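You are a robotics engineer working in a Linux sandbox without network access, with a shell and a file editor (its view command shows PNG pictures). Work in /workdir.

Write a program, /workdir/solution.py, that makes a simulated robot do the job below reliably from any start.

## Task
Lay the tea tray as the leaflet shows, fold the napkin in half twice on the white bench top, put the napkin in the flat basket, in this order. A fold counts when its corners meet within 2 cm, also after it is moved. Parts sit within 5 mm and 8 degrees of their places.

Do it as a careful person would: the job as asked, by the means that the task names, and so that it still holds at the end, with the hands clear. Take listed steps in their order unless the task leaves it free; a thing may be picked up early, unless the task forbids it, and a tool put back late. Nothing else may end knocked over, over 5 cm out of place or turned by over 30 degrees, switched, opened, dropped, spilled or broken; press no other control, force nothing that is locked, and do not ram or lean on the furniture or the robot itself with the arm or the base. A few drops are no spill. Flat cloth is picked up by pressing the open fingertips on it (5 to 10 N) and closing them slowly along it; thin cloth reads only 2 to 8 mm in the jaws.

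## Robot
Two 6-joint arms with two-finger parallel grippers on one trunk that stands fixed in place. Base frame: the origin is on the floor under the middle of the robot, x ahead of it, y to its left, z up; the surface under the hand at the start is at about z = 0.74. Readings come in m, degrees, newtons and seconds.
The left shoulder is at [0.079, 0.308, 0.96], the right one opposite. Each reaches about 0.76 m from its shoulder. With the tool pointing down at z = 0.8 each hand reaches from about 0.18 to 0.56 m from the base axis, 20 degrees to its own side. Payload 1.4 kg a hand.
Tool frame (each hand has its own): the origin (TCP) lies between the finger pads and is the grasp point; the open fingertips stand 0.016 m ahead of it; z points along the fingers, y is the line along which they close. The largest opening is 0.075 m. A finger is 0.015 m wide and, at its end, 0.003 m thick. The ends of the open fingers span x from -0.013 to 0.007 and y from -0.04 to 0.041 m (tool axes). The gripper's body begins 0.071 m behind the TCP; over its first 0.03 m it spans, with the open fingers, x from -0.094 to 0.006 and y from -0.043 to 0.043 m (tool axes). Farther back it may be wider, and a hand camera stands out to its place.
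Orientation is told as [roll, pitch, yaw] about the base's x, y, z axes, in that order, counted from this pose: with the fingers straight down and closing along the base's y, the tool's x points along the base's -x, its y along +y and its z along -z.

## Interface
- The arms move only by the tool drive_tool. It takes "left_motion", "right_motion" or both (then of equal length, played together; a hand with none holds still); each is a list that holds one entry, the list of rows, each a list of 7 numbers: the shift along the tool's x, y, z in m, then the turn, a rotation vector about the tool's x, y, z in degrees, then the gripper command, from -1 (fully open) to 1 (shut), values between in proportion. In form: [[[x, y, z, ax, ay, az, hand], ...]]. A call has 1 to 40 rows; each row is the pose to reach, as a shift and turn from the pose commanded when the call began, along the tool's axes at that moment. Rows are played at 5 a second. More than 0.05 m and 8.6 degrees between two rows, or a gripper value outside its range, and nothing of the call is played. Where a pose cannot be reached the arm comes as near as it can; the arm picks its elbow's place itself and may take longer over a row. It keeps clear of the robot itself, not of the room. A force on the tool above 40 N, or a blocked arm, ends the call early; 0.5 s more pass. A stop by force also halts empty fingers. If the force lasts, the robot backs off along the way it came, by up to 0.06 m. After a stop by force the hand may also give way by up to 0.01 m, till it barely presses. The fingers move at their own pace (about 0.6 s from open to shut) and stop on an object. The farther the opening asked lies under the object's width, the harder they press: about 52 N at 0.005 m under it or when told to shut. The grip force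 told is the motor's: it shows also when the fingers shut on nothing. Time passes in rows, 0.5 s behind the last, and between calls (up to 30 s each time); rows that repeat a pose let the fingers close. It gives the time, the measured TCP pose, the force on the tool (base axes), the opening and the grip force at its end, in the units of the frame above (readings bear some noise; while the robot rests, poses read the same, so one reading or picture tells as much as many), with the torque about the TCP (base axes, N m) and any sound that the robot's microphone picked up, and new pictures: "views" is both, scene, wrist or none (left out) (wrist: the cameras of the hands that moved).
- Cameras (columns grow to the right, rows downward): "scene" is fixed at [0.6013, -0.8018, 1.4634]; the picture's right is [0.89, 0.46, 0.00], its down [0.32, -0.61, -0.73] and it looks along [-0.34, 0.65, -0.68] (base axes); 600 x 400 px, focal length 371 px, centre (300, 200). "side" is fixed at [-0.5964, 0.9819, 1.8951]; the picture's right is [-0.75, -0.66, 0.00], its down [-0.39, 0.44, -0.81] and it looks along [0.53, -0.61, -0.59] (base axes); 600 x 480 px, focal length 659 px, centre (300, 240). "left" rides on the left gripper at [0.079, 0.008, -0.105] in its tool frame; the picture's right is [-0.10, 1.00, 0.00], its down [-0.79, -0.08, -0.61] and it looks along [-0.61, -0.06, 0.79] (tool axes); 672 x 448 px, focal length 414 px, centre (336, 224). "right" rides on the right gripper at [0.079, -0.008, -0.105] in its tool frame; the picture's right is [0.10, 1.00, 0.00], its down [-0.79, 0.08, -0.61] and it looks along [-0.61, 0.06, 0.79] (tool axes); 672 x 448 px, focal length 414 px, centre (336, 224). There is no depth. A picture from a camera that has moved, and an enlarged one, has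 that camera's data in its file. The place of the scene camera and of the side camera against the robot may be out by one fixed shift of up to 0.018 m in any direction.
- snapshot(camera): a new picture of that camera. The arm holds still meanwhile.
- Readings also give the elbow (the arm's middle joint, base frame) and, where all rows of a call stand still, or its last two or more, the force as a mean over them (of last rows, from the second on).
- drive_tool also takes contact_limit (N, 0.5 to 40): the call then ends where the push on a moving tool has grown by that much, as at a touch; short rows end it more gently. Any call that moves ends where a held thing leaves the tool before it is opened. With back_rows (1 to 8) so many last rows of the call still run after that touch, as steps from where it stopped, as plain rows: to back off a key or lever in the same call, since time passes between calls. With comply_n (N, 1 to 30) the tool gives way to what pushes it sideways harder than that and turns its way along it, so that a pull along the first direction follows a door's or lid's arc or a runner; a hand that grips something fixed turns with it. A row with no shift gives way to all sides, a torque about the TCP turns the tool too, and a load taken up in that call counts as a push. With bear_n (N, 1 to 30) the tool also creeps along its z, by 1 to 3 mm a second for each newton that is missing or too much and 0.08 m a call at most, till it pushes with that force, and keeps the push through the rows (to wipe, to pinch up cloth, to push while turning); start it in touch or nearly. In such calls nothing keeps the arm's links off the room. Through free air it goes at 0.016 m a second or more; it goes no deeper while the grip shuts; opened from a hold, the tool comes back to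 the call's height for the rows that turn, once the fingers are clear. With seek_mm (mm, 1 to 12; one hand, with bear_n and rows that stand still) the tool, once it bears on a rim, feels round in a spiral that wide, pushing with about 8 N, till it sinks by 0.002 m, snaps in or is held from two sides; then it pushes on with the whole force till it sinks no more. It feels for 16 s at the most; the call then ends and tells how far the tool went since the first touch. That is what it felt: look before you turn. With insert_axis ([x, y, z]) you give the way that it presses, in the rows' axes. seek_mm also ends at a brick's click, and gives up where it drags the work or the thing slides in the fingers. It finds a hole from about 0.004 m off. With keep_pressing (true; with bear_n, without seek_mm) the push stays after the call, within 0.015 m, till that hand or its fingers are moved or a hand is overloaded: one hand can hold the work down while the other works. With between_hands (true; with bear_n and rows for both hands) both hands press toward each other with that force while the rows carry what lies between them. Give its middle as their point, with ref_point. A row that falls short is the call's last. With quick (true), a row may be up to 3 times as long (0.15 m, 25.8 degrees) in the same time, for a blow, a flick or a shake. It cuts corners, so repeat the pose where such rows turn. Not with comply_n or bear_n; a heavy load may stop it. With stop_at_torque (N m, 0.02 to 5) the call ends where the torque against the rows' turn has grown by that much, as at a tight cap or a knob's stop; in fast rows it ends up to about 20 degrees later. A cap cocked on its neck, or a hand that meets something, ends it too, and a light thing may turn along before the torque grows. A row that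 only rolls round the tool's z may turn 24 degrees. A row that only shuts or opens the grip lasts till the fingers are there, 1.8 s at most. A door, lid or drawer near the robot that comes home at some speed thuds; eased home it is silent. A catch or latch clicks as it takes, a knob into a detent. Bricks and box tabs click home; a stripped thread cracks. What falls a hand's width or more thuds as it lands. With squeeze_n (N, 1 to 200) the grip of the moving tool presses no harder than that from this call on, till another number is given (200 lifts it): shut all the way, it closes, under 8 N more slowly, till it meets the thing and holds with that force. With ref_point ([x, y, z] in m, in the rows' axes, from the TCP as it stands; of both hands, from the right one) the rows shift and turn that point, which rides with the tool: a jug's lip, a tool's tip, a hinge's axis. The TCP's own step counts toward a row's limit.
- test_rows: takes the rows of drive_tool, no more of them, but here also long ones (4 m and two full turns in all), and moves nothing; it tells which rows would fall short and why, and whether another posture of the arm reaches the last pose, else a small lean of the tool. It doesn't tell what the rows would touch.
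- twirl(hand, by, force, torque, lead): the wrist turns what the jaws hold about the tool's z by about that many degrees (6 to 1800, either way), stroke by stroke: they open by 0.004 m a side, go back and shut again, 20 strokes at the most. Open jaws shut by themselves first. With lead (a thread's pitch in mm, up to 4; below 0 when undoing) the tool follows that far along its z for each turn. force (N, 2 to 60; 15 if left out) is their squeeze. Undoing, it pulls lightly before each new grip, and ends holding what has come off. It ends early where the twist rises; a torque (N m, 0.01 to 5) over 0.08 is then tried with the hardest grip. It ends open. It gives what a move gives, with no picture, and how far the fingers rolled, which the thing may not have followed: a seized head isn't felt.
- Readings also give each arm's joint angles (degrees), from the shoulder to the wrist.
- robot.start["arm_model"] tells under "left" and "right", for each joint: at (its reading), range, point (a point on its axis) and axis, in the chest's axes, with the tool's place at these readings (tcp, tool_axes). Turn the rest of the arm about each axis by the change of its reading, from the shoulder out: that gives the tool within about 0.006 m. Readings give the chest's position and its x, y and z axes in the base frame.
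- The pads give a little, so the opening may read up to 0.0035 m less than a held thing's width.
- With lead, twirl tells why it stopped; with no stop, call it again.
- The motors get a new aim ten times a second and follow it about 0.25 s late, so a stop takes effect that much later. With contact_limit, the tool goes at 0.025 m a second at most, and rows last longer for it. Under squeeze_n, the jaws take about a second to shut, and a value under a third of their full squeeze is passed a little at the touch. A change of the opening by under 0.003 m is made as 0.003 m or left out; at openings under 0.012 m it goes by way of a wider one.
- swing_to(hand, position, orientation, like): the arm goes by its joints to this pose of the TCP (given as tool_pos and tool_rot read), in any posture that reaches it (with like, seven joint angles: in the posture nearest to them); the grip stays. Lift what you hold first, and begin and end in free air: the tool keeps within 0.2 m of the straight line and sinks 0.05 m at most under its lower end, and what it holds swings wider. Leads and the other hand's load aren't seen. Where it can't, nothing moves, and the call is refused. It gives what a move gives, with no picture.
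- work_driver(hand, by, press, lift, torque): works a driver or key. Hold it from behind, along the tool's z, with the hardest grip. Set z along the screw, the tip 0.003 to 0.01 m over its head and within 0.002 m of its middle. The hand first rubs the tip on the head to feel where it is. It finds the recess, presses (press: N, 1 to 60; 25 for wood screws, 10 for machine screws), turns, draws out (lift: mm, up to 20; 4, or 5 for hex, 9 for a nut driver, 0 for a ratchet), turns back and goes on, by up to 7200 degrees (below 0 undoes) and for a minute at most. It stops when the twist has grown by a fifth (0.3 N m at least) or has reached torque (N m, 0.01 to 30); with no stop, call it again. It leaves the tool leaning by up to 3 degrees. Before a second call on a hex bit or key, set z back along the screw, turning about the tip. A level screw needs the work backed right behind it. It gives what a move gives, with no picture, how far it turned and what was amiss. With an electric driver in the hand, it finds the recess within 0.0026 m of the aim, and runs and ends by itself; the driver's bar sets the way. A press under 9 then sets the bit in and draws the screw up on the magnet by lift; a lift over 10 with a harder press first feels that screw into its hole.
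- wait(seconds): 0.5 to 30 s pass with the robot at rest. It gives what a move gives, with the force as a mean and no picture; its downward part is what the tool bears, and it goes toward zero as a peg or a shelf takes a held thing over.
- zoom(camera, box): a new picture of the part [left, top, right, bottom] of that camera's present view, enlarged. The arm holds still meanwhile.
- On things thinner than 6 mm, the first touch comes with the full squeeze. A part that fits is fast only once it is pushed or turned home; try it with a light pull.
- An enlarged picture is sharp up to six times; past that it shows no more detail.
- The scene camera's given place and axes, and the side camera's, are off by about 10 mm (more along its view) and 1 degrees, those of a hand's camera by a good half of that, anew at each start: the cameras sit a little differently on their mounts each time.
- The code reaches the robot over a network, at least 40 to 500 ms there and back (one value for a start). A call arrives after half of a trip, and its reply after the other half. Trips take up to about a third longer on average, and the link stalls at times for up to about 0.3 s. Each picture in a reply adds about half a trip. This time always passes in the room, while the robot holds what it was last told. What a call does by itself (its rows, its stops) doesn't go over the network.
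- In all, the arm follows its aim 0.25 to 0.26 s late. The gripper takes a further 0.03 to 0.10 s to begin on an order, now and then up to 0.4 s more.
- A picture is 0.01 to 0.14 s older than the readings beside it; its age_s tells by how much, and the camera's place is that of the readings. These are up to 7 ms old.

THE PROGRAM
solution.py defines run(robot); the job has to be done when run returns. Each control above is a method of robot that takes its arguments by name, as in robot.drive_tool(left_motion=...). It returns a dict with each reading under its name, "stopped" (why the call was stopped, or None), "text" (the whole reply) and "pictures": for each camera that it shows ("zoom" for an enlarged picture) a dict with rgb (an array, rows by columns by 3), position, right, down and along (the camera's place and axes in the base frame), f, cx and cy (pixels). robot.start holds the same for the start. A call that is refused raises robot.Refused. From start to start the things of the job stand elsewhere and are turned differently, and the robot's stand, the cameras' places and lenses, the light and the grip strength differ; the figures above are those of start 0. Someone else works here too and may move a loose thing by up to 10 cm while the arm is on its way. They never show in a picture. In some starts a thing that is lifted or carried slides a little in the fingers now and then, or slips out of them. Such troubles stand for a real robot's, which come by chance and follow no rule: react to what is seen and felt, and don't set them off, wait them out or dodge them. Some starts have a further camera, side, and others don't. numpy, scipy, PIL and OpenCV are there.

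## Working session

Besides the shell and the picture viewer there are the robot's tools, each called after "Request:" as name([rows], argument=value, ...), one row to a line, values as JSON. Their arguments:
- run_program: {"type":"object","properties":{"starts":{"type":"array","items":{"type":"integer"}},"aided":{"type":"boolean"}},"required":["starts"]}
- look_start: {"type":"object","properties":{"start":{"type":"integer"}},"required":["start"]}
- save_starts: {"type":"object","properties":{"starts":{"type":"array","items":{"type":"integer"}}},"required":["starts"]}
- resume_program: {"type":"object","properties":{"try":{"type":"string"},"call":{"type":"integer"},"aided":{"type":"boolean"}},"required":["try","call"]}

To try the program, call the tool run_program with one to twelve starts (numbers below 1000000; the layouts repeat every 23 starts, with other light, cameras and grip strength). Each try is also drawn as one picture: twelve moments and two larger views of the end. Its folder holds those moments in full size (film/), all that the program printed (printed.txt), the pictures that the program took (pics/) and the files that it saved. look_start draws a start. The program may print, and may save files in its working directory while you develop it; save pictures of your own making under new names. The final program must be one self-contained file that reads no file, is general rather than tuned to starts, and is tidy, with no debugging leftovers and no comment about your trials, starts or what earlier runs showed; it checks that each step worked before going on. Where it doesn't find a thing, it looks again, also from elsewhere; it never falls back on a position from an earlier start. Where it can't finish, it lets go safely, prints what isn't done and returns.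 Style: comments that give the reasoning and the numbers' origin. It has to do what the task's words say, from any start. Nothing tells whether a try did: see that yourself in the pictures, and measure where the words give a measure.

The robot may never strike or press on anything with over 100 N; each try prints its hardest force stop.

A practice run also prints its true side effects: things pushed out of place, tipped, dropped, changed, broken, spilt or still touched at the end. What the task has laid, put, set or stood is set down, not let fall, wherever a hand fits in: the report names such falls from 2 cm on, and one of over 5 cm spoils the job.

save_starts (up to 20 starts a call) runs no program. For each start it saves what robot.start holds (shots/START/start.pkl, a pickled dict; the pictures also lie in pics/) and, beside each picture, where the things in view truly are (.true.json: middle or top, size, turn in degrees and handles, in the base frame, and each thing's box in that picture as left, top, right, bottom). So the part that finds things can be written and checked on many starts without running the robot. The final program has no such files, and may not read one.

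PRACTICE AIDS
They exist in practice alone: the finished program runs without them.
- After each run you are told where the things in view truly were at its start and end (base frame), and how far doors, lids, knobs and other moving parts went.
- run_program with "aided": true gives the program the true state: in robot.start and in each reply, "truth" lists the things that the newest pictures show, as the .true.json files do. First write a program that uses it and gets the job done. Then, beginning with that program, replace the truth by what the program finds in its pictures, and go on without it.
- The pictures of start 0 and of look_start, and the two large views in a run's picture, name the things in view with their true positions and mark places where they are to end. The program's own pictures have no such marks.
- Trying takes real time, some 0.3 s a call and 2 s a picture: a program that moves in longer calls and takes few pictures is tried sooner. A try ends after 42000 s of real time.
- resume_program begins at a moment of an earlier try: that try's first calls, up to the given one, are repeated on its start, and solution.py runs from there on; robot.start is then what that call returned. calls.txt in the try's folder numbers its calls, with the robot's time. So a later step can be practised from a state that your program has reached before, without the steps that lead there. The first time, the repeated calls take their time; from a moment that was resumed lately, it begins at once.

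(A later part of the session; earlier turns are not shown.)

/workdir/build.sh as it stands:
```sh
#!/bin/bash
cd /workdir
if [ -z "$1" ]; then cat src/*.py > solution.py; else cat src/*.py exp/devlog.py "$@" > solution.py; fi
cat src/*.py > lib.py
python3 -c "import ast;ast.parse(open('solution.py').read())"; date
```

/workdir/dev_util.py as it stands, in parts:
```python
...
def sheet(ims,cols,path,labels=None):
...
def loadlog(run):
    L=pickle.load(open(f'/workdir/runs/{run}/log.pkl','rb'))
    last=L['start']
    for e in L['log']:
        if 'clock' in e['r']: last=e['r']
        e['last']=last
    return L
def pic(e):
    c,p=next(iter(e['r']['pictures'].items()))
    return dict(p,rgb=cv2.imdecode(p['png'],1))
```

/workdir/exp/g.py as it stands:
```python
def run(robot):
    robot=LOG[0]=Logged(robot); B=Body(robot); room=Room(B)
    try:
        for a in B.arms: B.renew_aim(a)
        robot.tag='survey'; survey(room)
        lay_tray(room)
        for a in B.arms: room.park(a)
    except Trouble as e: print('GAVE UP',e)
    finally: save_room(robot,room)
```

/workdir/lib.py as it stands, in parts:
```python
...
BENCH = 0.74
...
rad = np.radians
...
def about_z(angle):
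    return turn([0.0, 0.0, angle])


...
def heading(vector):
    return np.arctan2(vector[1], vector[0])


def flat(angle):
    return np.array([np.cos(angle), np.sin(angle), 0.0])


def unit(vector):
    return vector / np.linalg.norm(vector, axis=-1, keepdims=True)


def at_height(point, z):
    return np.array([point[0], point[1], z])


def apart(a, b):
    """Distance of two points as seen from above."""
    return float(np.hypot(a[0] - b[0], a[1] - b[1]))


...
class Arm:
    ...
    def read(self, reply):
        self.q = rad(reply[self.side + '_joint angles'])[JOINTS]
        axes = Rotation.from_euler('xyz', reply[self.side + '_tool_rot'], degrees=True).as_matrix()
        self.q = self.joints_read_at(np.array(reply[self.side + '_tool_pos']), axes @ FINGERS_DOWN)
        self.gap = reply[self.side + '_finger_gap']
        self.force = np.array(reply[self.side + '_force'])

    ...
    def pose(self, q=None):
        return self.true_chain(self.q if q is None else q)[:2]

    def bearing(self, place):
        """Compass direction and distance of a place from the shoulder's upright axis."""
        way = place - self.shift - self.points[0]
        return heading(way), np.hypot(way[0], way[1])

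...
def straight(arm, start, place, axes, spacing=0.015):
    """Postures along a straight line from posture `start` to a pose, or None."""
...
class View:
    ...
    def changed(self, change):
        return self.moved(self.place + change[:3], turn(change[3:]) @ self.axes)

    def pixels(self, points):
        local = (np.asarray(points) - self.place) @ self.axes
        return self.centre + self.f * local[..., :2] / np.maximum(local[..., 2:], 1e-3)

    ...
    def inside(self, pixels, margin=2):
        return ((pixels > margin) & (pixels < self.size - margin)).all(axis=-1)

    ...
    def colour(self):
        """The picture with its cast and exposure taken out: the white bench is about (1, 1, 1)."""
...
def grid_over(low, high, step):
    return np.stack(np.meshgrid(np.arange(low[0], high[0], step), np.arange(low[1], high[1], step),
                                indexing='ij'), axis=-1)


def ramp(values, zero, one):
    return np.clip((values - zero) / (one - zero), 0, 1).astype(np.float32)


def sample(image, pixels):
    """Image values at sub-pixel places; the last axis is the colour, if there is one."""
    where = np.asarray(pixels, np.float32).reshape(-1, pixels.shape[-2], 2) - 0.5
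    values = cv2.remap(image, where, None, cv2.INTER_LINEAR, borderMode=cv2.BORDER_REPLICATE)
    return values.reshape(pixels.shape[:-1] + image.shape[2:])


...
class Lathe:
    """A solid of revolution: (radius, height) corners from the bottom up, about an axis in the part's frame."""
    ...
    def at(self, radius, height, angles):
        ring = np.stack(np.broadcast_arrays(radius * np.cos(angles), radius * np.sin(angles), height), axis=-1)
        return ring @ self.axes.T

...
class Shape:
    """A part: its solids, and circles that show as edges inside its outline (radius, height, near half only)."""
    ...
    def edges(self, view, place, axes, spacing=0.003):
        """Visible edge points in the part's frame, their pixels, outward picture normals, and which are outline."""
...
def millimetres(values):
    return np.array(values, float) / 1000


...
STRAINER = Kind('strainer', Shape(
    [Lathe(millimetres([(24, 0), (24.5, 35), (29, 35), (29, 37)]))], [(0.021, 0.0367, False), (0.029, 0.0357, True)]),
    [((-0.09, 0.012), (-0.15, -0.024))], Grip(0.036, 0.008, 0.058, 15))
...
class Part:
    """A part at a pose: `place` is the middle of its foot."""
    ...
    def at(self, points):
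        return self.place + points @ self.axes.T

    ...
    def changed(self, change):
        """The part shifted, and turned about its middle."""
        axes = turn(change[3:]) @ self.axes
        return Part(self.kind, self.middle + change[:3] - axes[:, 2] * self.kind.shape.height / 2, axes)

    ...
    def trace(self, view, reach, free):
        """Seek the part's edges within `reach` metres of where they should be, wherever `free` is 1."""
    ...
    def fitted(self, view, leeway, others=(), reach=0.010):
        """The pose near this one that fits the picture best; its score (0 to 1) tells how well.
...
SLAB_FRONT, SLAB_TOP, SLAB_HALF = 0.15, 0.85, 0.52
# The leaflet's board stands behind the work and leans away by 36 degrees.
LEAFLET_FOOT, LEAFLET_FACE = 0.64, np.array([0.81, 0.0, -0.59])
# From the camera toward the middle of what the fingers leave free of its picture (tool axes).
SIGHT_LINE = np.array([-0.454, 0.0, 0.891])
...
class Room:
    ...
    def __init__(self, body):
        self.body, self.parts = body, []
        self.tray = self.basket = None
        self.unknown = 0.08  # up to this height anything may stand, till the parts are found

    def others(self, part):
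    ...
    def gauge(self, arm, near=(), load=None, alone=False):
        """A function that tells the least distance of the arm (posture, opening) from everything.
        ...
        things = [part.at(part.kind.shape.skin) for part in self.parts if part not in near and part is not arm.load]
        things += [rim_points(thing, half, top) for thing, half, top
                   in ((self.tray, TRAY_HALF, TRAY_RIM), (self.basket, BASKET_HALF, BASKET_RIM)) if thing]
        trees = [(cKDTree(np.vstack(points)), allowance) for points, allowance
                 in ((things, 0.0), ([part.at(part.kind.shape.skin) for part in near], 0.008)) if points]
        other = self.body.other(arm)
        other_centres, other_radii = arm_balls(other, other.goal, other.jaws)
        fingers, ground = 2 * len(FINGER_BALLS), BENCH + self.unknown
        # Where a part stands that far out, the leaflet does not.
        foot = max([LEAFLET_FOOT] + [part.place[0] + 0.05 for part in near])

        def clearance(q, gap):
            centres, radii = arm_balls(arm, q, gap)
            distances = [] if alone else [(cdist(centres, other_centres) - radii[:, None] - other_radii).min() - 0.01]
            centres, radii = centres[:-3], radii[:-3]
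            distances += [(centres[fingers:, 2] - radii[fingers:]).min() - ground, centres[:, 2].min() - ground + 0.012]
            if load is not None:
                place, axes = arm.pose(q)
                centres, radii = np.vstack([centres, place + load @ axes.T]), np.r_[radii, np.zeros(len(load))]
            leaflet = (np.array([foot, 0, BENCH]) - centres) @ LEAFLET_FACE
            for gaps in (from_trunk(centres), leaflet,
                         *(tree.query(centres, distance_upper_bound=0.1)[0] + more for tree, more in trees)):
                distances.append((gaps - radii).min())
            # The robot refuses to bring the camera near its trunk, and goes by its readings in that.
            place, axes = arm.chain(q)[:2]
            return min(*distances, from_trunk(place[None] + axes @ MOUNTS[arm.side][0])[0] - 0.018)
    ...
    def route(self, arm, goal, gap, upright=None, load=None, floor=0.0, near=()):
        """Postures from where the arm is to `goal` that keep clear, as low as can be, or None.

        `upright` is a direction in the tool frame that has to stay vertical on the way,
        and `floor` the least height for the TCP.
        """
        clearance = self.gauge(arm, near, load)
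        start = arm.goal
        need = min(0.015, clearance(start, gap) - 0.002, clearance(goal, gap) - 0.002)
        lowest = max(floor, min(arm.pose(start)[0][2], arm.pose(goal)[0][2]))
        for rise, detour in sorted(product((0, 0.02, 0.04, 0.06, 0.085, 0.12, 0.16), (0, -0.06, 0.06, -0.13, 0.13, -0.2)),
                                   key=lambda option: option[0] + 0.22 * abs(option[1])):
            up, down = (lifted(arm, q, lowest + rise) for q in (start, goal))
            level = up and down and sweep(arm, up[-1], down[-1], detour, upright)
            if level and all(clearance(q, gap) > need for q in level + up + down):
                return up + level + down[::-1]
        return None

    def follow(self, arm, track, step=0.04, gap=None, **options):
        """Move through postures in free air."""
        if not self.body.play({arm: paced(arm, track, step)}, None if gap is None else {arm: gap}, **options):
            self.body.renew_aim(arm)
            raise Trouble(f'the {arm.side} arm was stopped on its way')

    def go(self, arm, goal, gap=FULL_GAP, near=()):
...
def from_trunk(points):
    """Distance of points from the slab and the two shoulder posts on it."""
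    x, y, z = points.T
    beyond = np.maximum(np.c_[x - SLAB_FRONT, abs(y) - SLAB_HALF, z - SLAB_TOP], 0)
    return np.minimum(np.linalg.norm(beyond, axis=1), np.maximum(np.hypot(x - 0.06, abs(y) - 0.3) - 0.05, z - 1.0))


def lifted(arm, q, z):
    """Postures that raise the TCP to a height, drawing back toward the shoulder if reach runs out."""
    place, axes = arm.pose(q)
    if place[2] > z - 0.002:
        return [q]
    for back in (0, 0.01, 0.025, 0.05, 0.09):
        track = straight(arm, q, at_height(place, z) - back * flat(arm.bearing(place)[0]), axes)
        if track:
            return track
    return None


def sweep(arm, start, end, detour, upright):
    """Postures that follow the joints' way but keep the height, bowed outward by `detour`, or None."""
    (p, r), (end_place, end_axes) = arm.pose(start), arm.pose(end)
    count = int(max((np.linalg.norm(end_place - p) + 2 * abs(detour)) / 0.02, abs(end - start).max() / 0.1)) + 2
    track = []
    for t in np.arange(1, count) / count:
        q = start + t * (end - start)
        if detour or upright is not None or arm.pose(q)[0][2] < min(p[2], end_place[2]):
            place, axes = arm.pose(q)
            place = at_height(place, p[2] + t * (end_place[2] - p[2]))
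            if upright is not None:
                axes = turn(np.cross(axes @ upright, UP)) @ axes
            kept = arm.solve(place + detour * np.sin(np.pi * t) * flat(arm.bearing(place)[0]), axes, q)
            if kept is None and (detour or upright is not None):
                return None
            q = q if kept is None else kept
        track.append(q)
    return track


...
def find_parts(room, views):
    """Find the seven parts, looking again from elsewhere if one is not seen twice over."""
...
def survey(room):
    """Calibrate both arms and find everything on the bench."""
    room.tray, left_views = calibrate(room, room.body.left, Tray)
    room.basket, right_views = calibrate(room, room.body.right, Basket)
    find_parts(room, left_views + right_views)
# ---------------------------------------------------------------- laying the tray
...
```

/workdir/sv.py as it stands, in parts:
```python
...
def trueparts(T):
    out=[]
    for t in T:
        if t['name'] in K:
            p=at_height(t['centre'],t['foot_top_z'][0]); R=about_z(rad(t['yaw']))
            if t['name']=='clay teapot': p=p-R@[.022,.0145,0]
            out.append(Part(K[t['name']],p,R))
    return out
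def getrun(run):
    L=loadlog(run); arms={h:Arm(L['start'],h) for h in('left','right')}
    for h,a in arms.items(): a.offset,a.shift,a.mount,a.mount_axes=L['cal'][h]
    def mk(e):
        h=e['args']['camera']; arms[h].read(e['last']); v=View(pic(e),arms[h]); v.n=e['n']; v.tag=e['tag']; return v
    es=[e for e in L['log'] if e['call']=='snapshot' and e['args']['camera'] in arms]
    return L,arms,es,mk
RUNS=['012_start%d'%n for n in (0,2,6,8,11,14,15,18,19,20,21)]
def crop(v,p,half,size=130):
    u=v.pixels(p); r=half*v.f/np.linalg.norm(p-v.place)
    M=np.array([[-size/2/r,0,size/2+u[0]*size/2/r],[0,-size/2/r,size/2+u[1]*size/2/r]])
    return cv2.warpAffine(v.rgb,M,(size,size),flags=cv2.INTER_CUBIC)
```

Request:
run_program(starts=[0,6,19], aided=true)

```text
start 0: the program ran to its end; ended at 436 s after 231 calls; force stops 0; side effects: none; picture: runs/013_start0/film.png
truly, at the start (base frame, m): tea tray middle [0.309, 0.223, 0.748], turned -93.0 degrees; clay teapot middle [0.52, 0.067, 0.773], turned 4.0 degrees; tea tin middle [0.429, 0.404, 0.774], turned 87.0 degrees; small cup middle [0.576, 0.263, 0.768], turned -158.0 degrees; small cup middle [0.442, -0.382, 0.768], turned 43.0 degrees; small cup middle [0.611, -0.466, 0.768], turned 127.0 degrees; tea strainer middle [0.559, -0.351, 0.758], turned 93.0 degrees; teapot lid middle [0.441, -0.494, 0.753], turned -67.0 degrees; napkin middle [0.384, -0.151, 0.74], its own corners [[0.229, 0.008, 0.742], [0.226, -0.295, 0.741], [0.53, -0.303, 0.741], [0.532, -0.001, 0.741]], 100% lying open; white bench top top [0.528, -0.15, 0.74], turned -90.0 degrees; napkin basket top [0.283, -0.45, 0.744], turned -91.0 degrees; flat basket middle [0.283, -0.45, 0.754], turned -91.0 degrees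; leaflet middle [0.743, -0.137, 0.873], turned -89.0 degrees
truly, at the end (base frame, m): tea tray middle [0.309, 0.223, 0.748], turned -93.0 degrees; clay teapot middle [0.357, 0.242, 0.781], turned -93.0 degrees; tea tin middle [0.429, 0.404, 0.774], turned 87.0 degrees; small cup middle [0.576, 0.263, 0.768], turned -158.0 degrees; small cup middle [0.442, -0.382, 0.768], turned 43.0 degrees; small cup middle [0.611, -0.466, 0.768], turned 127.0 degrees; tea strainer middle [0.342, 0.266, 0.798], turned 169.0 degrees; teapot lid middle [0.341, 0.266, 0.823], turned 38.0 degrees; napkin middle [0.384, -0.151, 0.74], its own corners [[0.229, 0.008, 0.742], [0.226, -0.295, 0.741], [0.53, -0.303, 0.741], [0.532, -0.001, 0.741]], 100% lying open; white bench top top [0.528, -0.15, 0.74], turned -90.0 degrees; napkin basket top [0.283, -0.45, 0.744], turned -91.0 degrees; flat basket middle [0.283, -0.45, 0.754], turned -91.0 degrees
Trying again: the strainer is not where it was.
GAVE UP the lid is not to be seen

start 6: the program ran to its end; ended at 401 s after 220 calls; force stops 0; side effects: none; picture: runs/013_start6/film.png
truly, at the start (base frame, m): tea tray middle [0.322, 0.469, 0.748], turned 88.0 degrees; clay teapot middle [0.544, 0.408, 0.773], turned -46.0 degrees; tea tin middle [0.484, 0.541, 0.774], turned 74.0 degrees; small cup middle [0.596, 0.263, 0.768], turned 142.0 degrees; small cup middle [0.618, -0.144, 0.768], turned 171.0 degrees; small cup middle [0.461, -0.381, 0.768], turned -163.0 degrees; tea strainer middle [0.554, -0.413, 0.758], turned 175.0 degrees; teapot lid middle [0.592, 0.013, 0.753], turned 14.0 degrees; napkin middle [0.362, 0.1, 0.74], its own corners [[0.218, 0.269, 0.742], [0.195, -0.032, 0.741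], [0.497, -0.062, 0.741], [0.52, 0.239, 0.741]], 100% lying open; white bench top top [0.528, 0.1, 0.74], turned -90.0 degrees; napkin basket top [0.355, -0.203, 0.744], turned -102.0 degrees; flat basket middle [0.355, -0.203, 0.754], turned -102.0 degrees; leaflet middle [0.757, 0.158, 0.873], turned -87.0 degrees
truly, at the end (base frame, m): tea tray middle [0.322, 0.469, 0.748], turned 88.0 degrees; clay teapot middle [0.273, 0.448, 0.781], turned 88.0 degrees; tea tin middle [0.484, 0.541, 0.774], turned 74.0 degrees; small cup middle [0.596, 0.263, 0.768], turned 142.0 degrees; small cup middle [0.618, -0.144, 0.768], turned 171.0 degrees; small cup middle [0.461, -0.381, 0.768], turned -163.0 degrees; tea strainer middle [0.284, 0.423, 0.798], turned -106.0 degrees; teapot lid middle [0.283, 0.423, 0.823], turned 60.0 degrees; napkin middle [0.362, 0.1, 0.74], its own corners [[0.218, 0.269, 0.742], [0.195, -0.032, 0.741], [0.497, -0.062, 0.741], [0.52, 0.239, 0.741]], 100% lying open; white bench top top [0.528, 0.1, 0.74], turned -90.0 degrees; napkin basket top [0.355, -0.203, 0.744], turned -102.0 degrees; flat basket middle [0.355, -0.203, 0.754], turned -102.0 degrees
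Trying again: the strainer is not where it was.
GAVE UP the lid is not to be seen

start 19: the program ran to its end; ended at 466 s after 278 calls; force stops 0; side effects: none; picture: runs/013_start19/film.png
truly, at the start (base frame, m): tea tray middle [0.363, 0.283, 0.748], turned -90.0 degrees; clay teapot middle [0.565, 0.188, 0.773], turned 3.0 degrees; tea tin middle [0.764, 0.268, 0.774], turned -118.0 degrees; small cup middle [0.487, 0.484, 0.768], turned 100.0 degrees; small cup middle [0.535, -0.304, 0.768], turned -117.0 degrees; small cup middle [0.53, -0.396, 0.768], turned -152.0 degrees; tea strainer middle [0.714, -0.318, 0.758], turned -98.0 degrees; teapot lid middle [0.741, -0.41, 0.753], turned -84.0 degrees; napkin middle [0.45, -0.064, 0.74], its own corners [[0.304, 0.103, 0.742], [0.284, -0.198, 0.741], [0.587, -0.225, 0.741], [0.607, 0.077, 0.741]], 100% lying open; white bench top top [0.578, -0.05, 0.74], turned -90.0 degrees; napkin basket top [0.342, -0.336, 0.744], turned -84.0 degrees; flat basket middle [0.342, -0.336, 0.754], turned -84.0 degrees
truly, at the end (base frame, m): tea tray middle [0.363, 0.283, 0.748], turned -90.0 degrees; clay teapot middle [0.411, 0.307, 0.781], turned -90.0 degrees; tea tin middle [0.794, 0.362, 0.774], turned -110.0 degrees; small cup middle [0.487, 0.484, 0.768], turned 100.0 degrees; small cup middle [0.506, -0.276, 0.768], turned -57.0 degrees; small cup middle [0.53, -0.396, 0.768], turned -152.0 degrees; tea strainer middle [0.394, 0.329, 0.798], turned -33.0 degrees; teapot lid middle [0.393, 0.328, 0.823], turned -8.0 degrees; napkin middle [0.445, -0.062, 0.741], its own corners [[0.301, 0.103, 0.742], [0.284, -0.199, 0.741], [0.588, -0.214, 0.741], [0.594, 0.071, 0.741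]], 98% lying open; white bench top top [0.578, -0.05, 0.74], turned -90.0 degrees; napkin basket top [0.342, -0.336, 0.744], turned -84.0 degrees; flat basket middle [0.342, -0.336, 0.754], turned -84.0 degrees
Trying again: the right arm was stopped on its way.
Trying again: the right arm does not reach that far.
Trying again: the strainer is not where it was.
GAVE UP the lid is not to be seen
```

```bash
cd /workdir && cat runs/013_start0/trace.txt; echo; cat runs/013_start19/trace.txt
```

```text
54 HOP teapot left True 2.5 [0.346,0.265,0.748] [(4, 16), (-93, 16)]
57 look teapot 0.86 [-3.4,0.6,-0.4]
59 look teapot 0.79 [1.3,2.4,0.5]
63 grip teapot 0.0587 [1.2,-0.2,2.1]
65 load 0.83 [0.2,-0.3,0.3] [-0.3,-0.1,-0.1]
70 load 0.93 [0.8,1.9,1.6] [0.5,-0.4,-0.6]
70 ring [0.1,-2.8,-0.4]
75 load 0.95 [0.1,0.2,0.2] [0.1,0.,0.]
75 ring [0.7,-1.,0.6]
75 before [2.6,-2.7,11.9]
79 down [-2.6,0.3,-0.] [-1.4,-0.9,1.4]
82 ring [-0.9,-1.3,-1.1]
82 CHECK teapot 0.93 [-2.5,-0.8,1.3] 0.3 0.7
82 HOP strainer right False 1.4 [0.29,-0.04,0.74] [(0, 8), (45, 8)]
85 look strainer 0.7 [2.5,0.8,-4.6]
87 look strainer 0.73 [0.9,0.7,-0.6]
91 grip strainer 0.0575 [-1.4,-1.6,-2.6]
93 load 0.83 [4.8,-0.8,-2.7] [-2.2,-2.1,0.]
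98 load 0.9 [-0.6,0.8,0.5] [0.5,-0.2,0.]
98 before [1.,2.,30.5]
100 down [-0.3,-0.1,0.5] [0.7,1.,1.]
102 HOP strainer left True 0.6 [0.344,0.264,0.78] [(-45, 0), (-15, 0)]
105 look strainer 0.82 [-9.2,-14.7,3.4]
109 look strainer 0.83 [-1.,0.2,1.3]
113 grip strainer 0.0575 [2.1,-2.2,2.1]
115 load 0.9 [3.5,-2.1,-2.9] [-0.5,-2.9,-0.]
120 load 0.94 [0.6,0.6,-0.7] [0.1,0.1,-0.]
120 host 0.96 [1.1,1.7,-0.1]
125 load 0.93 [-0.6,0.5,1.1] [-0.4,0.9,0.]
125 host 0.92 [1.3,0.9,-0.2]
125 before [-2.2,0.7,39.8]
129 down [0.2,-0.6,8.5] [0.5,0.6,1.4]
132 host 0.94 [0.9,1.3,0.4]
132 CHECK strainer 0.94 [-0.5,2.1,-0.1] 0.1 0.0
132 HOP lid right False 1.1 [0.29,-0.04,0.74] [(-31, 0), (29, 0)]
135 look lid 0.98 [2.7,-0.5,-2.8]
138 look lid 1.0 [0.1,0.6,0.3]
142 grip lid 0.0145 [-0.5,0.6,-1.5]
144 load 1.0 [1.,0.6,0.7] [-0.5,-0.9,0.]
149 load 1.0 [-0.8,0.4,0.6] [-0.2,-0.2,0.]
149 before [-0.3,-0.9,27.4]
153 down [0.8,0.9,1.1] [0.,0.3,1.4]
155 HOP lid left True 1.1 [0.343,0.266,0.811] [(-46, 0), (-1, 0)]
158 look lid 0.97 [-2.,-9.7,4.8]
161 look lid 1.0 [-1.1,-0.3,-0.2]
165 grip lid 0.0145 [0.6,0.3,-0.3]
167 load 1.0 [-0.1,0.3,0.4] [-0.9,0.1,0.]
172 load 0.9 [0.5,0.1,-0.6] [0.2,0.5,-0.]
172 host 0.42 [1.6,-0.2,0.2]
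174 load 0.81 [0.,-0.1,0.5] [0.2,0.8,-0.]
174 host 0.0 [0.,0.,0.]

54 HOP teapot left True 2.2 [0.398,0.329,0.748] [(-267, 0), (0, 0)]
57 look teapot 0.84 [-5.6,1.8,-0.5]
61 look teapot 0.87 [0.8,1.3,0.8]
65 grip teapot 0.0584 [-0.3,-0.2,0.9]
67 load 0.84 [0.5,-0.3,0.8] [-0.7,0.5,0.3]
72 load 0.95 [0.4,0.7,0.3] [-0.1,-0.3,-0.2]
72 ring [2.2,0.6,0.1]
77 load 0.93 [1.4,0.7,-0.1] [0.,-1.5,0.2]
77 ring [2.1,-0.1,0.7]
77 before [2.4,-0.3,11.9]
81 down [-0.,0.2,1.3] [1.1,-0.1,-0.4]
84 ring [2.,0.3,0.6]
84 CHECK teapot 0.94 [-0.7,0.3,1.4] 0.3 0.4
84 HOP strainer right False 3.5 [0.35,0.02,0.74] [(0, 40), (45, 40)]
87 look strainer 0.62 [0.6,9.5,-7.4]
90 look strainer 0.56 [4.8,-0.1,-0.7]
102 HOP strainer right False 3.6 [0.35,0.02,0.74] [(30, 46), (45, 46)]
104 look strainer 0.49 [1.3,1.7,-8.4]
110 HOP strainer right False 3.5 [0.35,0.02,0.74] [(15, 40), (45, 40)]
112 look strainer 0.64 [0.9,-0.1,-7.7]
116 look strainer 0.55 [9.4,5.6,-2.]
126 HOP strainer right False 3.6 [0.35,0.02,0.74] [(30, 46), (45, 46)]
128 look strainer 0.48 [0.5,1.7,-7.6]
134 HOP strainer right False 3.5 [0.35,0.02,0.74] [(15, 40), (45, 40)]
136 look strainer 0.59 [0.7,-0.1,-7.7]
140 look strainer 0.56 [3.9,4.,0.3]
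144 grip strainer 0.0576 [-0.3,1.3,-1.2]
146 load 0.4 [10.8,7.8,0.8] [3.,5.5,-0.]
150 load 0.62 [5.1,5.8,0.5] [1.4,-1.7,-0.]
150 before [4.7,5.2,28.4]
153 down [-1.,-0.9,0.4] [-0.6,-0.7,3.2]
155 HOP strainer left True 0.6 [0.397,0.329,0.78] [(-45, 0), (-15, 0)]
158 look strainer 0.76 [-8.9,-16.2,2.8]
161 look strainer 0.81 [-1.6,-0.6,0.9]
164 grip strainer 0.0576 [-1.5,1.4,-3.]
166 load 0.88 [2.6,-2.9,-3.8] [-1.7,-1.2,0.]
171 load 0.92 [0.8,0.5,-0.6] [1.,-1.2,-0.]
171 host 1.0 [2.2,-0.2,0.3]
174 load 0.94 [0.3,0.5,-0.5] [0.4,-0.2,0.]
174 host 0.95 [1.8,1.1,-0.2]
174 before [1.,-1.2,38.6]
178 down [2.5,-1.1,9.5] [0.9,-0.3,1.5]
181 host 0.94 [0.7,1.5,0.6]
181 CHECK strainer 0.97 [-1.4,-0.1,-0.1] 0.6 0.0
181 HOP lid right False 5.0 [0.32,-0.01,0.74] [(14, 52), (44, 52)]
184 look lid 1.0 [2.7,4.6,-5.5]
188 look lid 0.55 [2.9,1.8,-1.2]
190 grip lid 0.0146 [2.2,-0.4,0.9]
192 load 0.76 [-0.5,1.4,1.6] [0.1,1.9,0.]
197 load 0.75 [0.2,0.,0.5] [-0.9,-0.9,-0.]
197 before [0.8,1.7,29.6]
201 down [-2.5,-4.,-3.8] [-2.,-1.1,3.2]
203 HOP lid left True 1.1 [0.395,0.329,0.811] [(-46, 0), (-1, 0)]
206 look lid 0.98 [-4.7,-6.,5.2]
210 look lid 0.95 [-0.1,-0.7,1.1]
214 grip lid 0.0146 [1.2,-1.4,1.2]
216 load 1.0 [1.1,-0.4,1.2] [-1.6,-0.8,0.]
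221 load 0.87 [0.5,-0.2,0.1] [0.4,0.3,-0.]
221 host 0.0 [0.,0.,0.]
```

View /workdir/runs/013_start19/film.png

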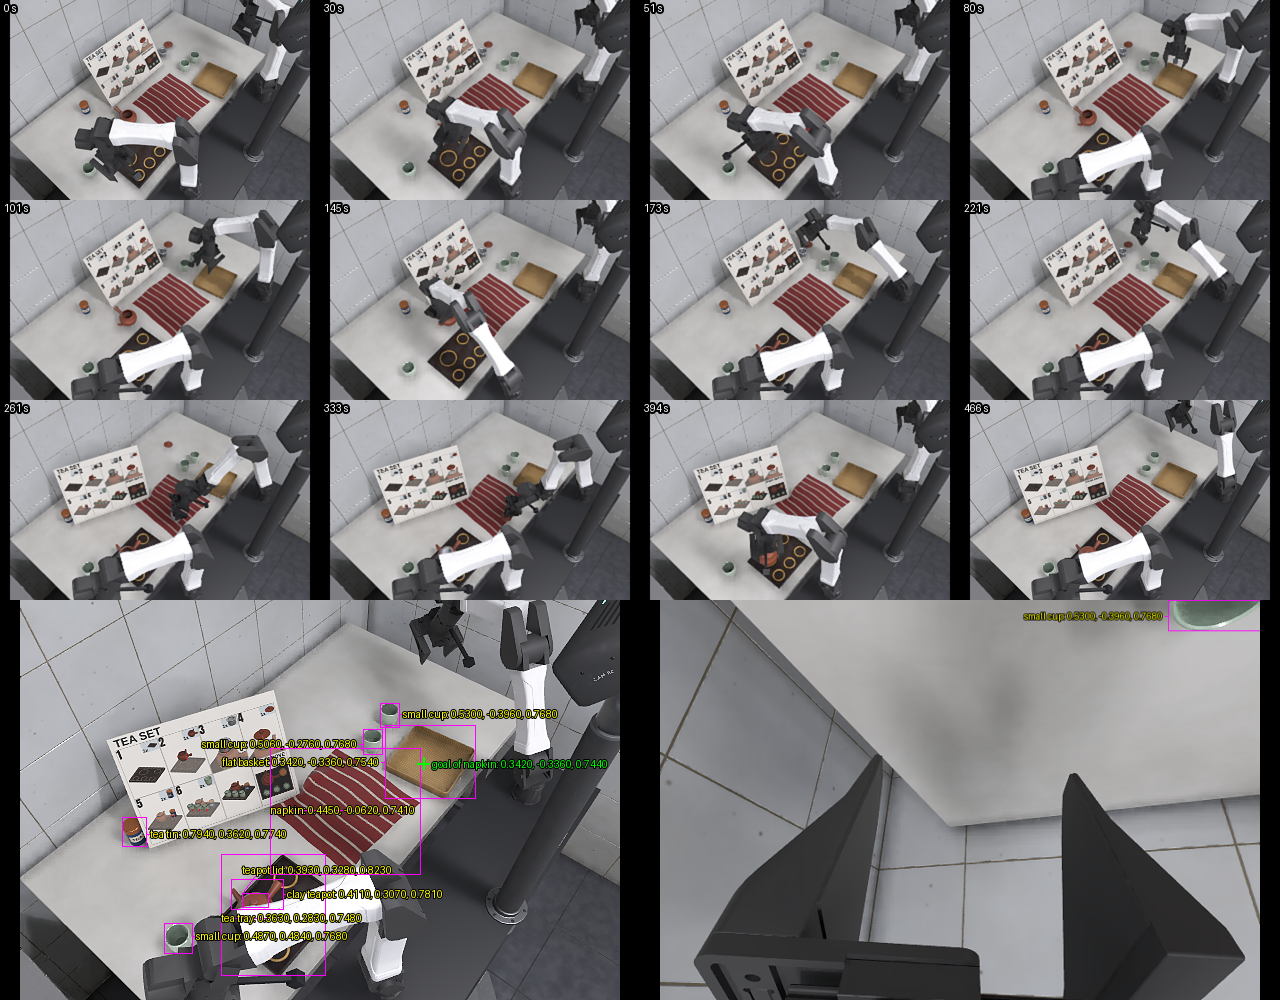

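```bash
cd /workdir && cat > sh.py <<'E'
import sys
from dev_util import *
# sh.py cols scale run:n,n,n run:n,n
cols=int(sys.argv[1]); sc=float(sys.argv[2]); ims=[];lab=[]
for a in sys.argv[3:]:
    run,ns=a.split(':'); L=loadlog(run); ns=[(int(n.split('-')[0]),int(n.split('-')[-1])) for n in ns.split(',')]
    for e in L['log']:
        if any(lo<=e['n']<=hi for lo,hi in ns) and e['r'].get('pictures'):
            im=pic(e)['rgb']
            if e['args'].get('camera') in('left','right'): im=im[::-1,::-1]
            ims.append(cv2.resize(im,(int(672*sc),int(448*sc)),interpolation=cv2.INTER_AREA)); lab.append(f"{e['n']} {e['args'].get('camera','')[:1]}")
sheet(ims,cols,'v/a.png',lab)
E
python3 sh.py 3 .62 013_start19:87,90,116,140,146,188,158,221 013_start0:172,174,132,82
```

```text
(no output)
```

View /workdir/v/a.png

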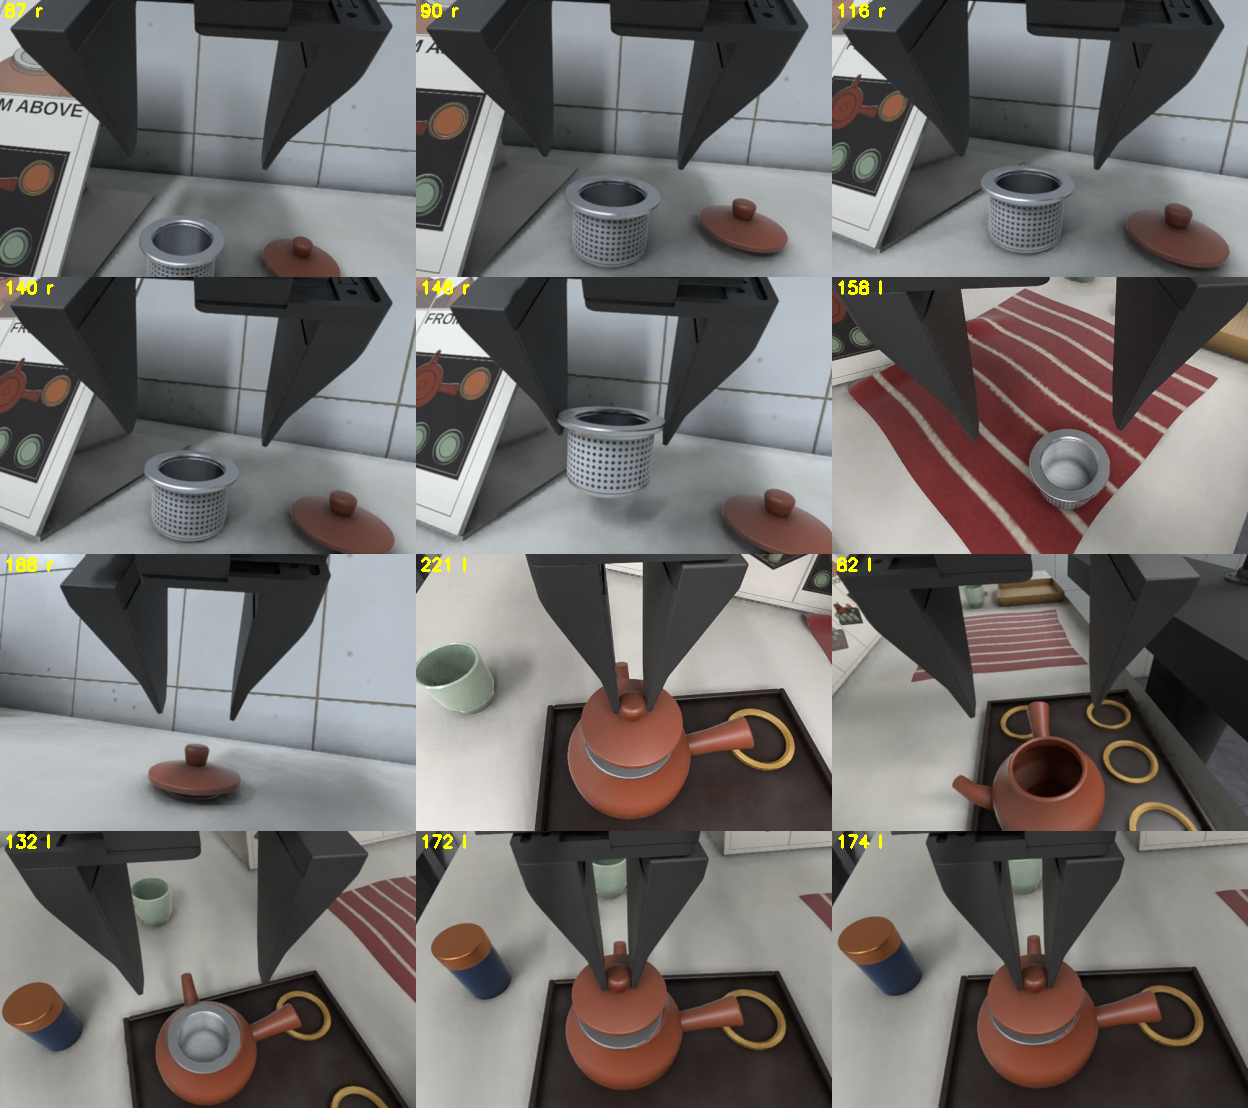

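```bash
cd /workdir && cat > t19.py <<'E'
from sv import *
ims=[]
for run in ('012_start0','012_start6','012_start21'):
    L,arms,es,mk=getrun(run); V=[mk(e) for e in es]; t=[t for t in L['start']['truth'] if t['name']=='leaflet'][0]; print(t)
    R=about_z(rad(t['yaw']+90)); c=np.array(t['centre']); 
    v_,u_=np.meshgrid(np.arange(.2,-.2,-.0015),np.arange(.3,-.3,-.0015),indexing='ij'); up=unit(np.array([.19,0,.265]))
    P=c+(v_[...,None]*up+u_[...,None]*[0,1,0])@R.T; acc=0;cnt=0
    for v in V:
        px=v.pixels(P); w=(v.inside(px)*sample(v.clear,px)*((P-v.place)@v.axes[:,2]>.1))[...,None]; acc=acc+sample(v.colour,px)*w; cnt=cnt+w
    ims.append((acc/np.maximum(cnt,.01)*170).clip(0,255).astype(np.uint8)); ims.append((cnt[...,0]*30).clip(0,255).astype(np.uint8))
sheet(ims[::2]+ims[1::2],3,'v/a.png')
E
python3 t19.py
```

```text
{'name': 'leaflet', 'centre': [0.743, -0.137, 0.873], 'size': [0.42, 0.193, 0.265], 'yaw': -89.0, 'tilt': 0, 'foot_top_z': [0.74, 1.005]}
{'name': 'leaflet', 'centre': [0.757, 0.158, 0.873], 'size': [0.42, 0.193, 0.265], 'yaw': -87.0, 'tilt': 0, 'foot_top_z': [0.74, 1.005]}
{'name': 'leaflet', 'centre': [0.754, 0.064, 0.873], 'size': [0.42, 0.193, 0.265], 'yaw': -90.0, 'tilt': 0, 'foot_top_z': [0.74, 1.005]}
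```

View /workdir/v/a.png

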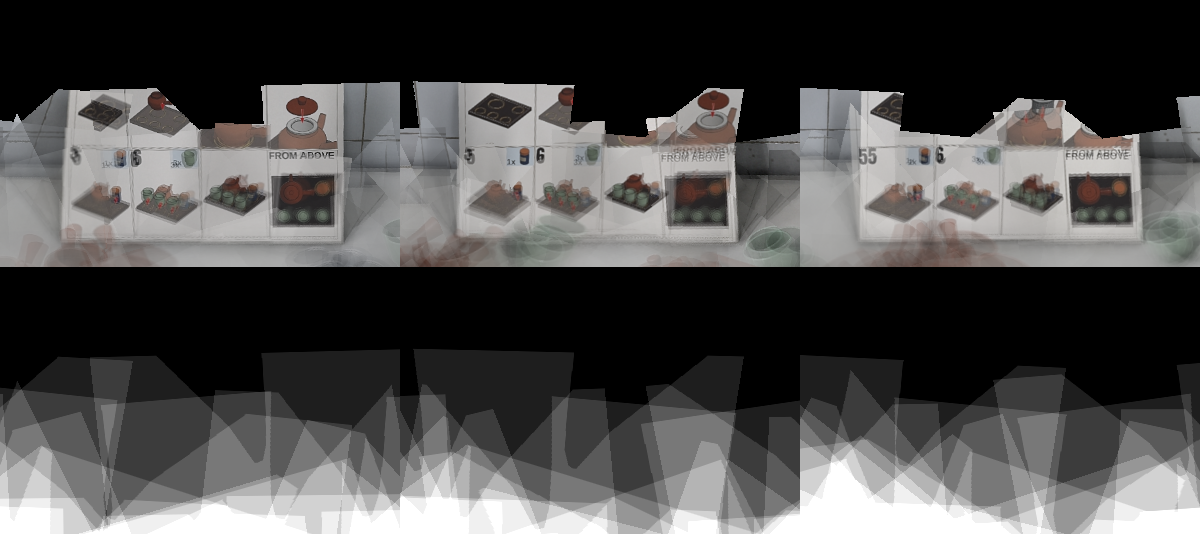

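```bash
cd /workdir && cat > src/47_leaflet.py <<'E'
class Leaflet:
    """The leaflet's board, known by the middle of its foot; it leans away from the robot by 36 degrees."""
    HALF, HEIGHT = 0.21, 0.265
    SLOPE, FACE = np.array([0.583, 0.0, 0.812]), np.array([-0.812, 0.0, 0.583])
    # The dark pictures of its lower row: middle (up the board, to the left) and half size.
    PICTURES = [(0.057, 0.147, 0.018, 0.032), (0.057, 0.05, 0.018, 0.035), (0.069, -0.054, 0.02, 0.035),
                (0.062, -0.155, 0.037, 0.045)]

    def __init__(self, place, yaw, half=HALF):
        self.place, self.axes, self.half = np.array(place), about_z(yaw), half

    @classmethod
    def search(cls, views):
        """The board on which the views together show those pictures best; failing that, a wall where it may stand."""
        board, strip = (grid_over([0.01, -half], [0.115, half], 0.005) for half in (cls.HALF, 0.6))
        pattern = np.any([(abs(board - box[:2]) < box[2:]).all(axis=-1) for box in cls.PICTURES], axis=0)
        pattern = (pattern / pattern.sum() - ~pattern / (~pattern).sum()).astype(np.float32)
        darks = [np.dstack([ramp(view.colour.min(axis=2), 0.8, 0.4) - 0.4, view.clear]) for view in views]
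        best = (0.3, cls([0.63, 0.0, BENCH], 0.0, 1.0))
        for x, yaw in product(np.arange(0.6, 0.76, 0.008), rad(np.arange(-9, 10, 3))):
            points = [x, 0, BENCH] + strip @ np.array([cls.SLOPE, [0, 1, 0]]) @ about_z(yaw).T
            total, count = 0, 0.2
            for view, dark in zip(views, darks):
                pixels = view.pixels(points)
                value, seen = np.moveaxis(sample(dark, pixels) * view.inside(pixels)[..., None], -1, 0)
                total, count = total + value * seen, count + seen
            scores = cv2.matchTemplate(total / count, pattern, cv2.TM_CCORR)[0]
            if scores.max() > best[0]:
                left = strip[0, scores.argmax(), 1] + cls.HALF
                best = (scores.max(), cls([x, 0, BENCH] + left * about_z(yaw)[:, 1], yaw))
        trace('leaflet', best[0], best[1].place)
        return best[1]

    def distance(self, points):
        """Roughly how far points are from the board and the space behind it, less 5 mm for doubt."""
        local = (points - self.place) @ self.axes
        beyond = np.c_[local @ self.FACE, abs(local[:, 1]) - self.half, local[:, 2] - self.HEIGHT]
        return np.linalg.norm(np.maximum(beyond, 0), axis=1) + np.minimum(beyond.max(axis=1), 0) - 0.005


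E
python3 - <<'E'
s=open('src/50_room.py').read()
s=s.replace('''# The leaflet's board stands behind the work and leans away by 36 degrees.
LEAFLET_FOOT, LEAFLET_FACE = 0.64, np.array([0.81, 0.0, -0.59])
''','')
s=s.replace('''        self.tray = self.basket = None
''','''        self.tray = self.basket = None
        self.leaflet = Leaflet([0.63, 0.0, BENCH], 0.0, 1.0)
''')
s=s.replace('''        # Where a part stands that far out, the leaflet does not.
        foot = max([LEAFLET_FOOT] + [part.place[0] + 0.05 for part in near])
''','')
s=s.replace('''            leaflet = (np.array([foot, 0, BENCH]) - centres) @ LEAFLET_FACE
            for gaps in (from_trunk(centres), leaflet,''','''            for gaps in (from_trunk(centres), self.leaflet.distance(centres),''')
a=s.index("        clearance = self.gauge(arm, near, load)"); b=s.index("    def follow(")
s=s[:a]+'''        clearance = self.gauge(arm, near, load)
        ends = [(arm.pose(q)[0], clearance(q, gap) - 0.002) for q in (arm.goal, goal)]

        def clear(q):
            # 15 mm all round, or what the two ends leave while the hand is near them.
            place = arm.pose(q)[0]
            return clearance(q, gap) > min(0.015, *(space + 0.1 * apart(place, end) for end, space in ends))
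        lowest = max(floor, min(place[2] for place, _ in ends))
        options = product((0, 0.012, 0.025, 0.04, 0.06, 0.085, 0.12, 0.16), (0, -0.06, 0.06, -0.13, 0.13, -0.2, 0.2),
                          (1.0, self.leaflet.place[0] - 0.07))
        for rise, detour, within in sorted(options, key=lambda option: option[0] + 0.12 * abs(option[1])):
            up, down = (lifted(arm, q, lowest + rise, within) for q in (arm.goal, goal))
            level = up and down and sweep(arm, up[-1], down[-1], detour, upright)
            if level and all(map(clear, level + up + down)):
                return up + level + down[::-1]
        return None

'''+s[b:]
a=s.index("def lifted("); b=s.index("def sweep(")
s=s[:a]+'''def lifted(arm, q, z, within=1.0):
    """Postures that raise the TCP to a height and then draw it back to x = `within`, or None.

    Where reach runs out, the hand draws back toward the shoulder as it rises.
    """
    place, axes = arm.pose(q)
    back = -flat(arm.bearing(place)[0])
    rises = (straight(arm, q, at_height(place, z) + by * back, axes) for by in (0, 0.01, 0.025, 0.05, 0.09))
    track = [q] if place[2] > z - 0.002 else next(filter(None, rises), None)
    if track and place[0] > within:
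        place = arm.pose(track[-1])[0]
        inward = straight(arm, track[-1], place + back * max(0.0, (within - place[0]) / back[0]), axes)
        return inward and track + inward[1:]
    return track


'''+s[b:]
open('src/50_room.py','w').write(s)
s=open('src/60_survey.py').read()
s=s.replace("    find_parts(room, left_views + right_views)","    room.leaflet = Leaflet.search(left_views + right_views)\n    find_parts(room, left_views + right_views)")
open('src/60_survey.py','w').write(s)
E
./build.sh exp/g.py
cat > t19.py <<'E'
from sv import *
import lib
lib.trace=lambda *a: print(*a,end=' ')
out={}
for run in RUNS:
    L,arms,es,mk=getrun(run); V=[mk(e) for e in es]; t=[t for t in L['start']['truth'] if t['name']=='leaflet']; t0=time.time()
    l=Leaflet.search(V); print(run,np.degrees(heading(l.axes[:,0])).round(),round(time.time()-t0,1),t and (np.array(t[0]['centre'])-about_z(rad(t[0]['yaw']+90))@[.0965,0,.133],t[0]['yaw']+90)); out[int(run[9:])]=(l.place,heading(l.axes[:,0]))
pickle.dump(out,open('leaf.pkl','wb'))
E
python3 t19.py
cat > t20.py <<'E'
from sv import *
import lib
obs=[]
for run,ns in (('013_start19',(90,116,140,146,150,161,166,171)),('013_start0',(87,93,98,109,115,120))):
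    L,arms,es,mk=getrun(run)
    for e in es:
        if e['n'] in ns:
            t=[t for t in trueparts(e['r'].get('truth') or e['last']['truth']) if t.kind is STRAINER][0]; obs.append((mk(e),t))
def kind(x): return STRAINER._replace(shape=Shape([Lathe(millimetres([(x[0],0),(x[1],x[2]),(29,x[2]),(29,x[3])]))],[(x[4]/1e3,x[3]/1e3-.0002,False),(.029,x[3]/1e3-x[5]/1e3,True)]))
x=np.array([23.5,23.5,35,37,21,1.3]); P=[t for v,t in obs]
for it in range(4):
    k=kind(x); P=[Part(k,p.place,p.axes).fitted(v,np.array([.02,.02,.02,.08,.08,.001]),reach=.012 if it==0 else .005) for (v,t),p in zip(obs,P)]
    print(x,[round(p.score,2) for p in P])
    TR=[p.trace(v,.0015,v.clear) for (v,t),p in zip(obs,P)]
    def move(pts,y):
        r=np.hypot(pts[:,0],pts[:,1])*1e3; z=pts[:,2]*1e3; wall=(r>x[4]+.3)&(r<26); hole=r<x[4]+.3; s=z/x[2]
        r2=np.where(wall,y[0]+(y[1]-y[0])*s,np.where(hole,y[4],r)); z2=np.where(wall,s*y[2],np.where(abs(z-x[2])<.05,y[2],np.where(abs(z-x[3]+x[5])<.01,y[3]-y[5],z-x[3]+y[3])))
        return np.c_[pts[:,:2]*(r2/r)[:,None],z2/1e3]
    def res(y):
        o=[(y[:6]-x)/1.]
        for i,((v,t),p,(pts,found,nor,seen,sharp,sc)) in enumerate(zip(obs,P,TR)):
            c=y[6+6*i:12+6*i]/1e3; o+=[((v.pixels(p.changed(c).at(move(pts,y)))-found)*nor).sum(1)[seen&sharp]/.7,c/[.01,.01,.01,.03,.03,.001]]
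        return np.concatenate(o)
    y=least_squares(res,np.r_[x,np.zeros(6*len(P))],loss='cauchy',max_nfev=15).x; x=y[:6]
print(x)
ims=[]
for (v,t),p in list(zip(obs,P))[2:12:3]:
    im=cv2.resize(v.rgb,None,fx=2,fy=2,interpolation=cv2.INTER_CUBIC); _,px,_,_=p.kind.shape.edges(v,p.place,p.axes)
    for u in px: cv2.circle(im,(int(u[0]*2),int(u[1]*2)),1,(255,0,0),-1)
    c=(px.mean(0)*2).astype(int); im=np.pad(im,((300,300),(300,300),(0,0))); ims.append(im[c[1]+300-200:c[1]+300+200,c[0]+300-200:c[0]+300+200][::-1,::-1])
sheet(ims,4,'v/a.png')
E
python3 t20.py
```

```text
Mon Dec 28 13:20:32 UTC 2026
leaflet 0.63383406 [ 0.648 -0.135  0.74 ] 012_start0 0.0 1.8 (array([ 0.647, -0.139,  0.74 ]), 1.0)
leaflet 0.63821477 [0.68  0.035 0.74 ] 012_start2 0.0 1.8 []
leaflet 0.59241176 [0.664 0.16  0.74 ] 012_start6 0.0 1.7 (array([0.661, 0.153, 0.74 ]), 3.0)
leaflet 0.6107838 [0.672 0.02  0.74 ] 012_start8 0.0 1.8 []
leaflet 0.5573745 [0.653 0.1   0.74 ] 012_start11 -3.0 1.7 []
leaflet 0.5945003 [ 0.673 -0.02   0.74 ] 012_start14 3.0 1.7 []
leaflet 0.64893234 [0.675 0.119 0.74 ] 012_start15 -9.0 1.8 []
leaflet 0.6408489 [ 0.72  -0.145  0.74 ] 012_start18 0.0 1.8 []
leaflet 0.6054206 [ 0.67  -0.035  0.74 ] 012_start19 -3.0 1.8 []
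leaflet 0.6062561 [ 0.648 -0.09   0.74 ] 012_start20 0.0 1.7 []
leaflet 0.6009237 [0.664 0.07  0.74 ] 012_start21 0.0 1.7 (array([0.657, 0.064, 0.74 ]), 0.0)
[23.5 23.5 35.  37.  21.   1.3] [0.38, 0.52, 0.5, 0.42, 0.57, 0.85, 0.61, 0.75, 0.66, 0.5, 0.71, 0.89, 0.62, 0.82]
[22.567 22.289 34.294 34.625 20.355  0.089] [0.5, 0.61, 0.58, 0.68, 0.68, 0.94, 0.93, 0.9, 0.86, 0.7, 0.85, 0.94, 0.91, 0.92]
[22.567 21.248 33.563 33.76  20.24   0.054] [0.52, 0.72, 0.57, 0.67, 0.7, 0.98, 0.91, 0.86, 0.91, 0.68, 0.86, 0.95, 0.9, 0.95]
[22.574 20.861 32.667 33.599 20.321  0.883] [0.53, 0.72, 0.58, 0.68, 0.68, 0.98, 0.9, 0.88, 0.92, 0.64, 0.91, 0.92, 0.88, 0.93]
[22.401 20.542 32.843 33.047 20.21   0.883]
```

View /workdir/v/a.png

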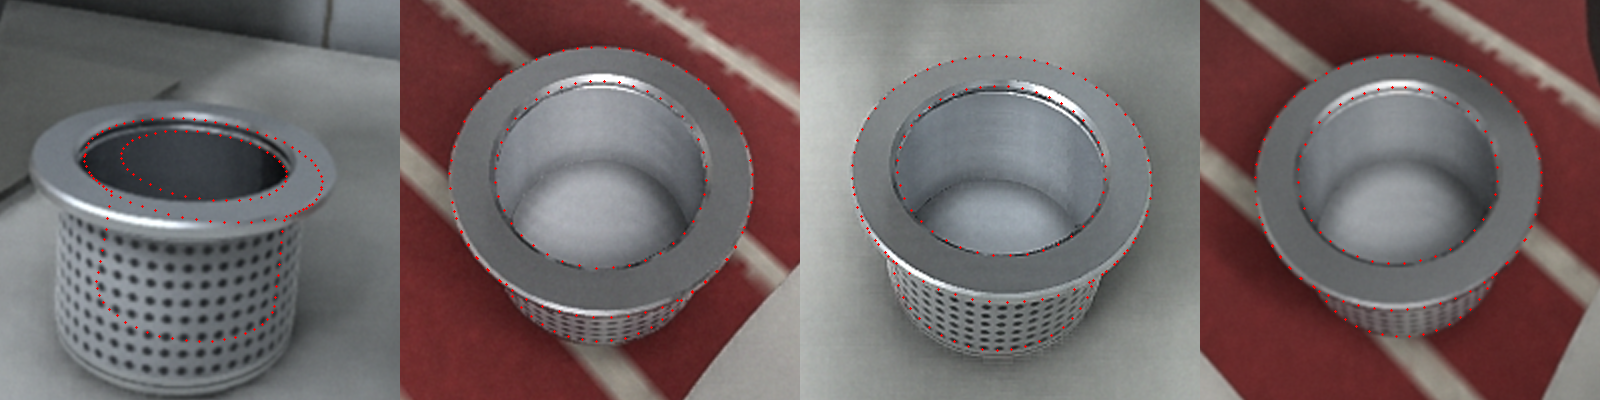

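```bash
cd /workdir && cat > t21.py <<'E'
from sv import *
obs=[]
for run,ns in (('013_start19',(90,140,146,150,166)),('013_start0',(87,98,120))):
    L,arms,es,mk=getrun(run)
    for e in es:
        if e['n'] in ns:
            t=[t for t in trueparts(e['r'].get('truth') or e['last']['truth']) if t.kind is STRAINER][0]; obs.append((mk(e),t))
A=[];B=[];C=[]
for v,t in obs:
    rgb=v.rgb; A.append(crop(v,t.middle,.048,190))
    k=int(.003*v.f/np.linalg.norm(t.middle-v.place))|1
    v.rgb=cv2.morphologyEx(rgb,cv2.MORPH_CLOSE,cv2.getStructuringElement(cv2.MORPH_ELLIPSE,(k,k))); B.append(crop(v,t.middle,.048,190)); v.rgb=rgb
    c=cv2.GaussianBlur(v.colour,(0,0),1); v.rgb=np.dstack([(128+1600*(c[...,2]-.5*c[...,0]-.5*c[...,1])/c.max(2)).clip(0,255).astype(np.uint8)]*3); C.append(crop(v,t.middle,.048,190))
sheet(A+B+C,8,'v/a.png')
E
python3 t21.py
```

```text
(no output)
```

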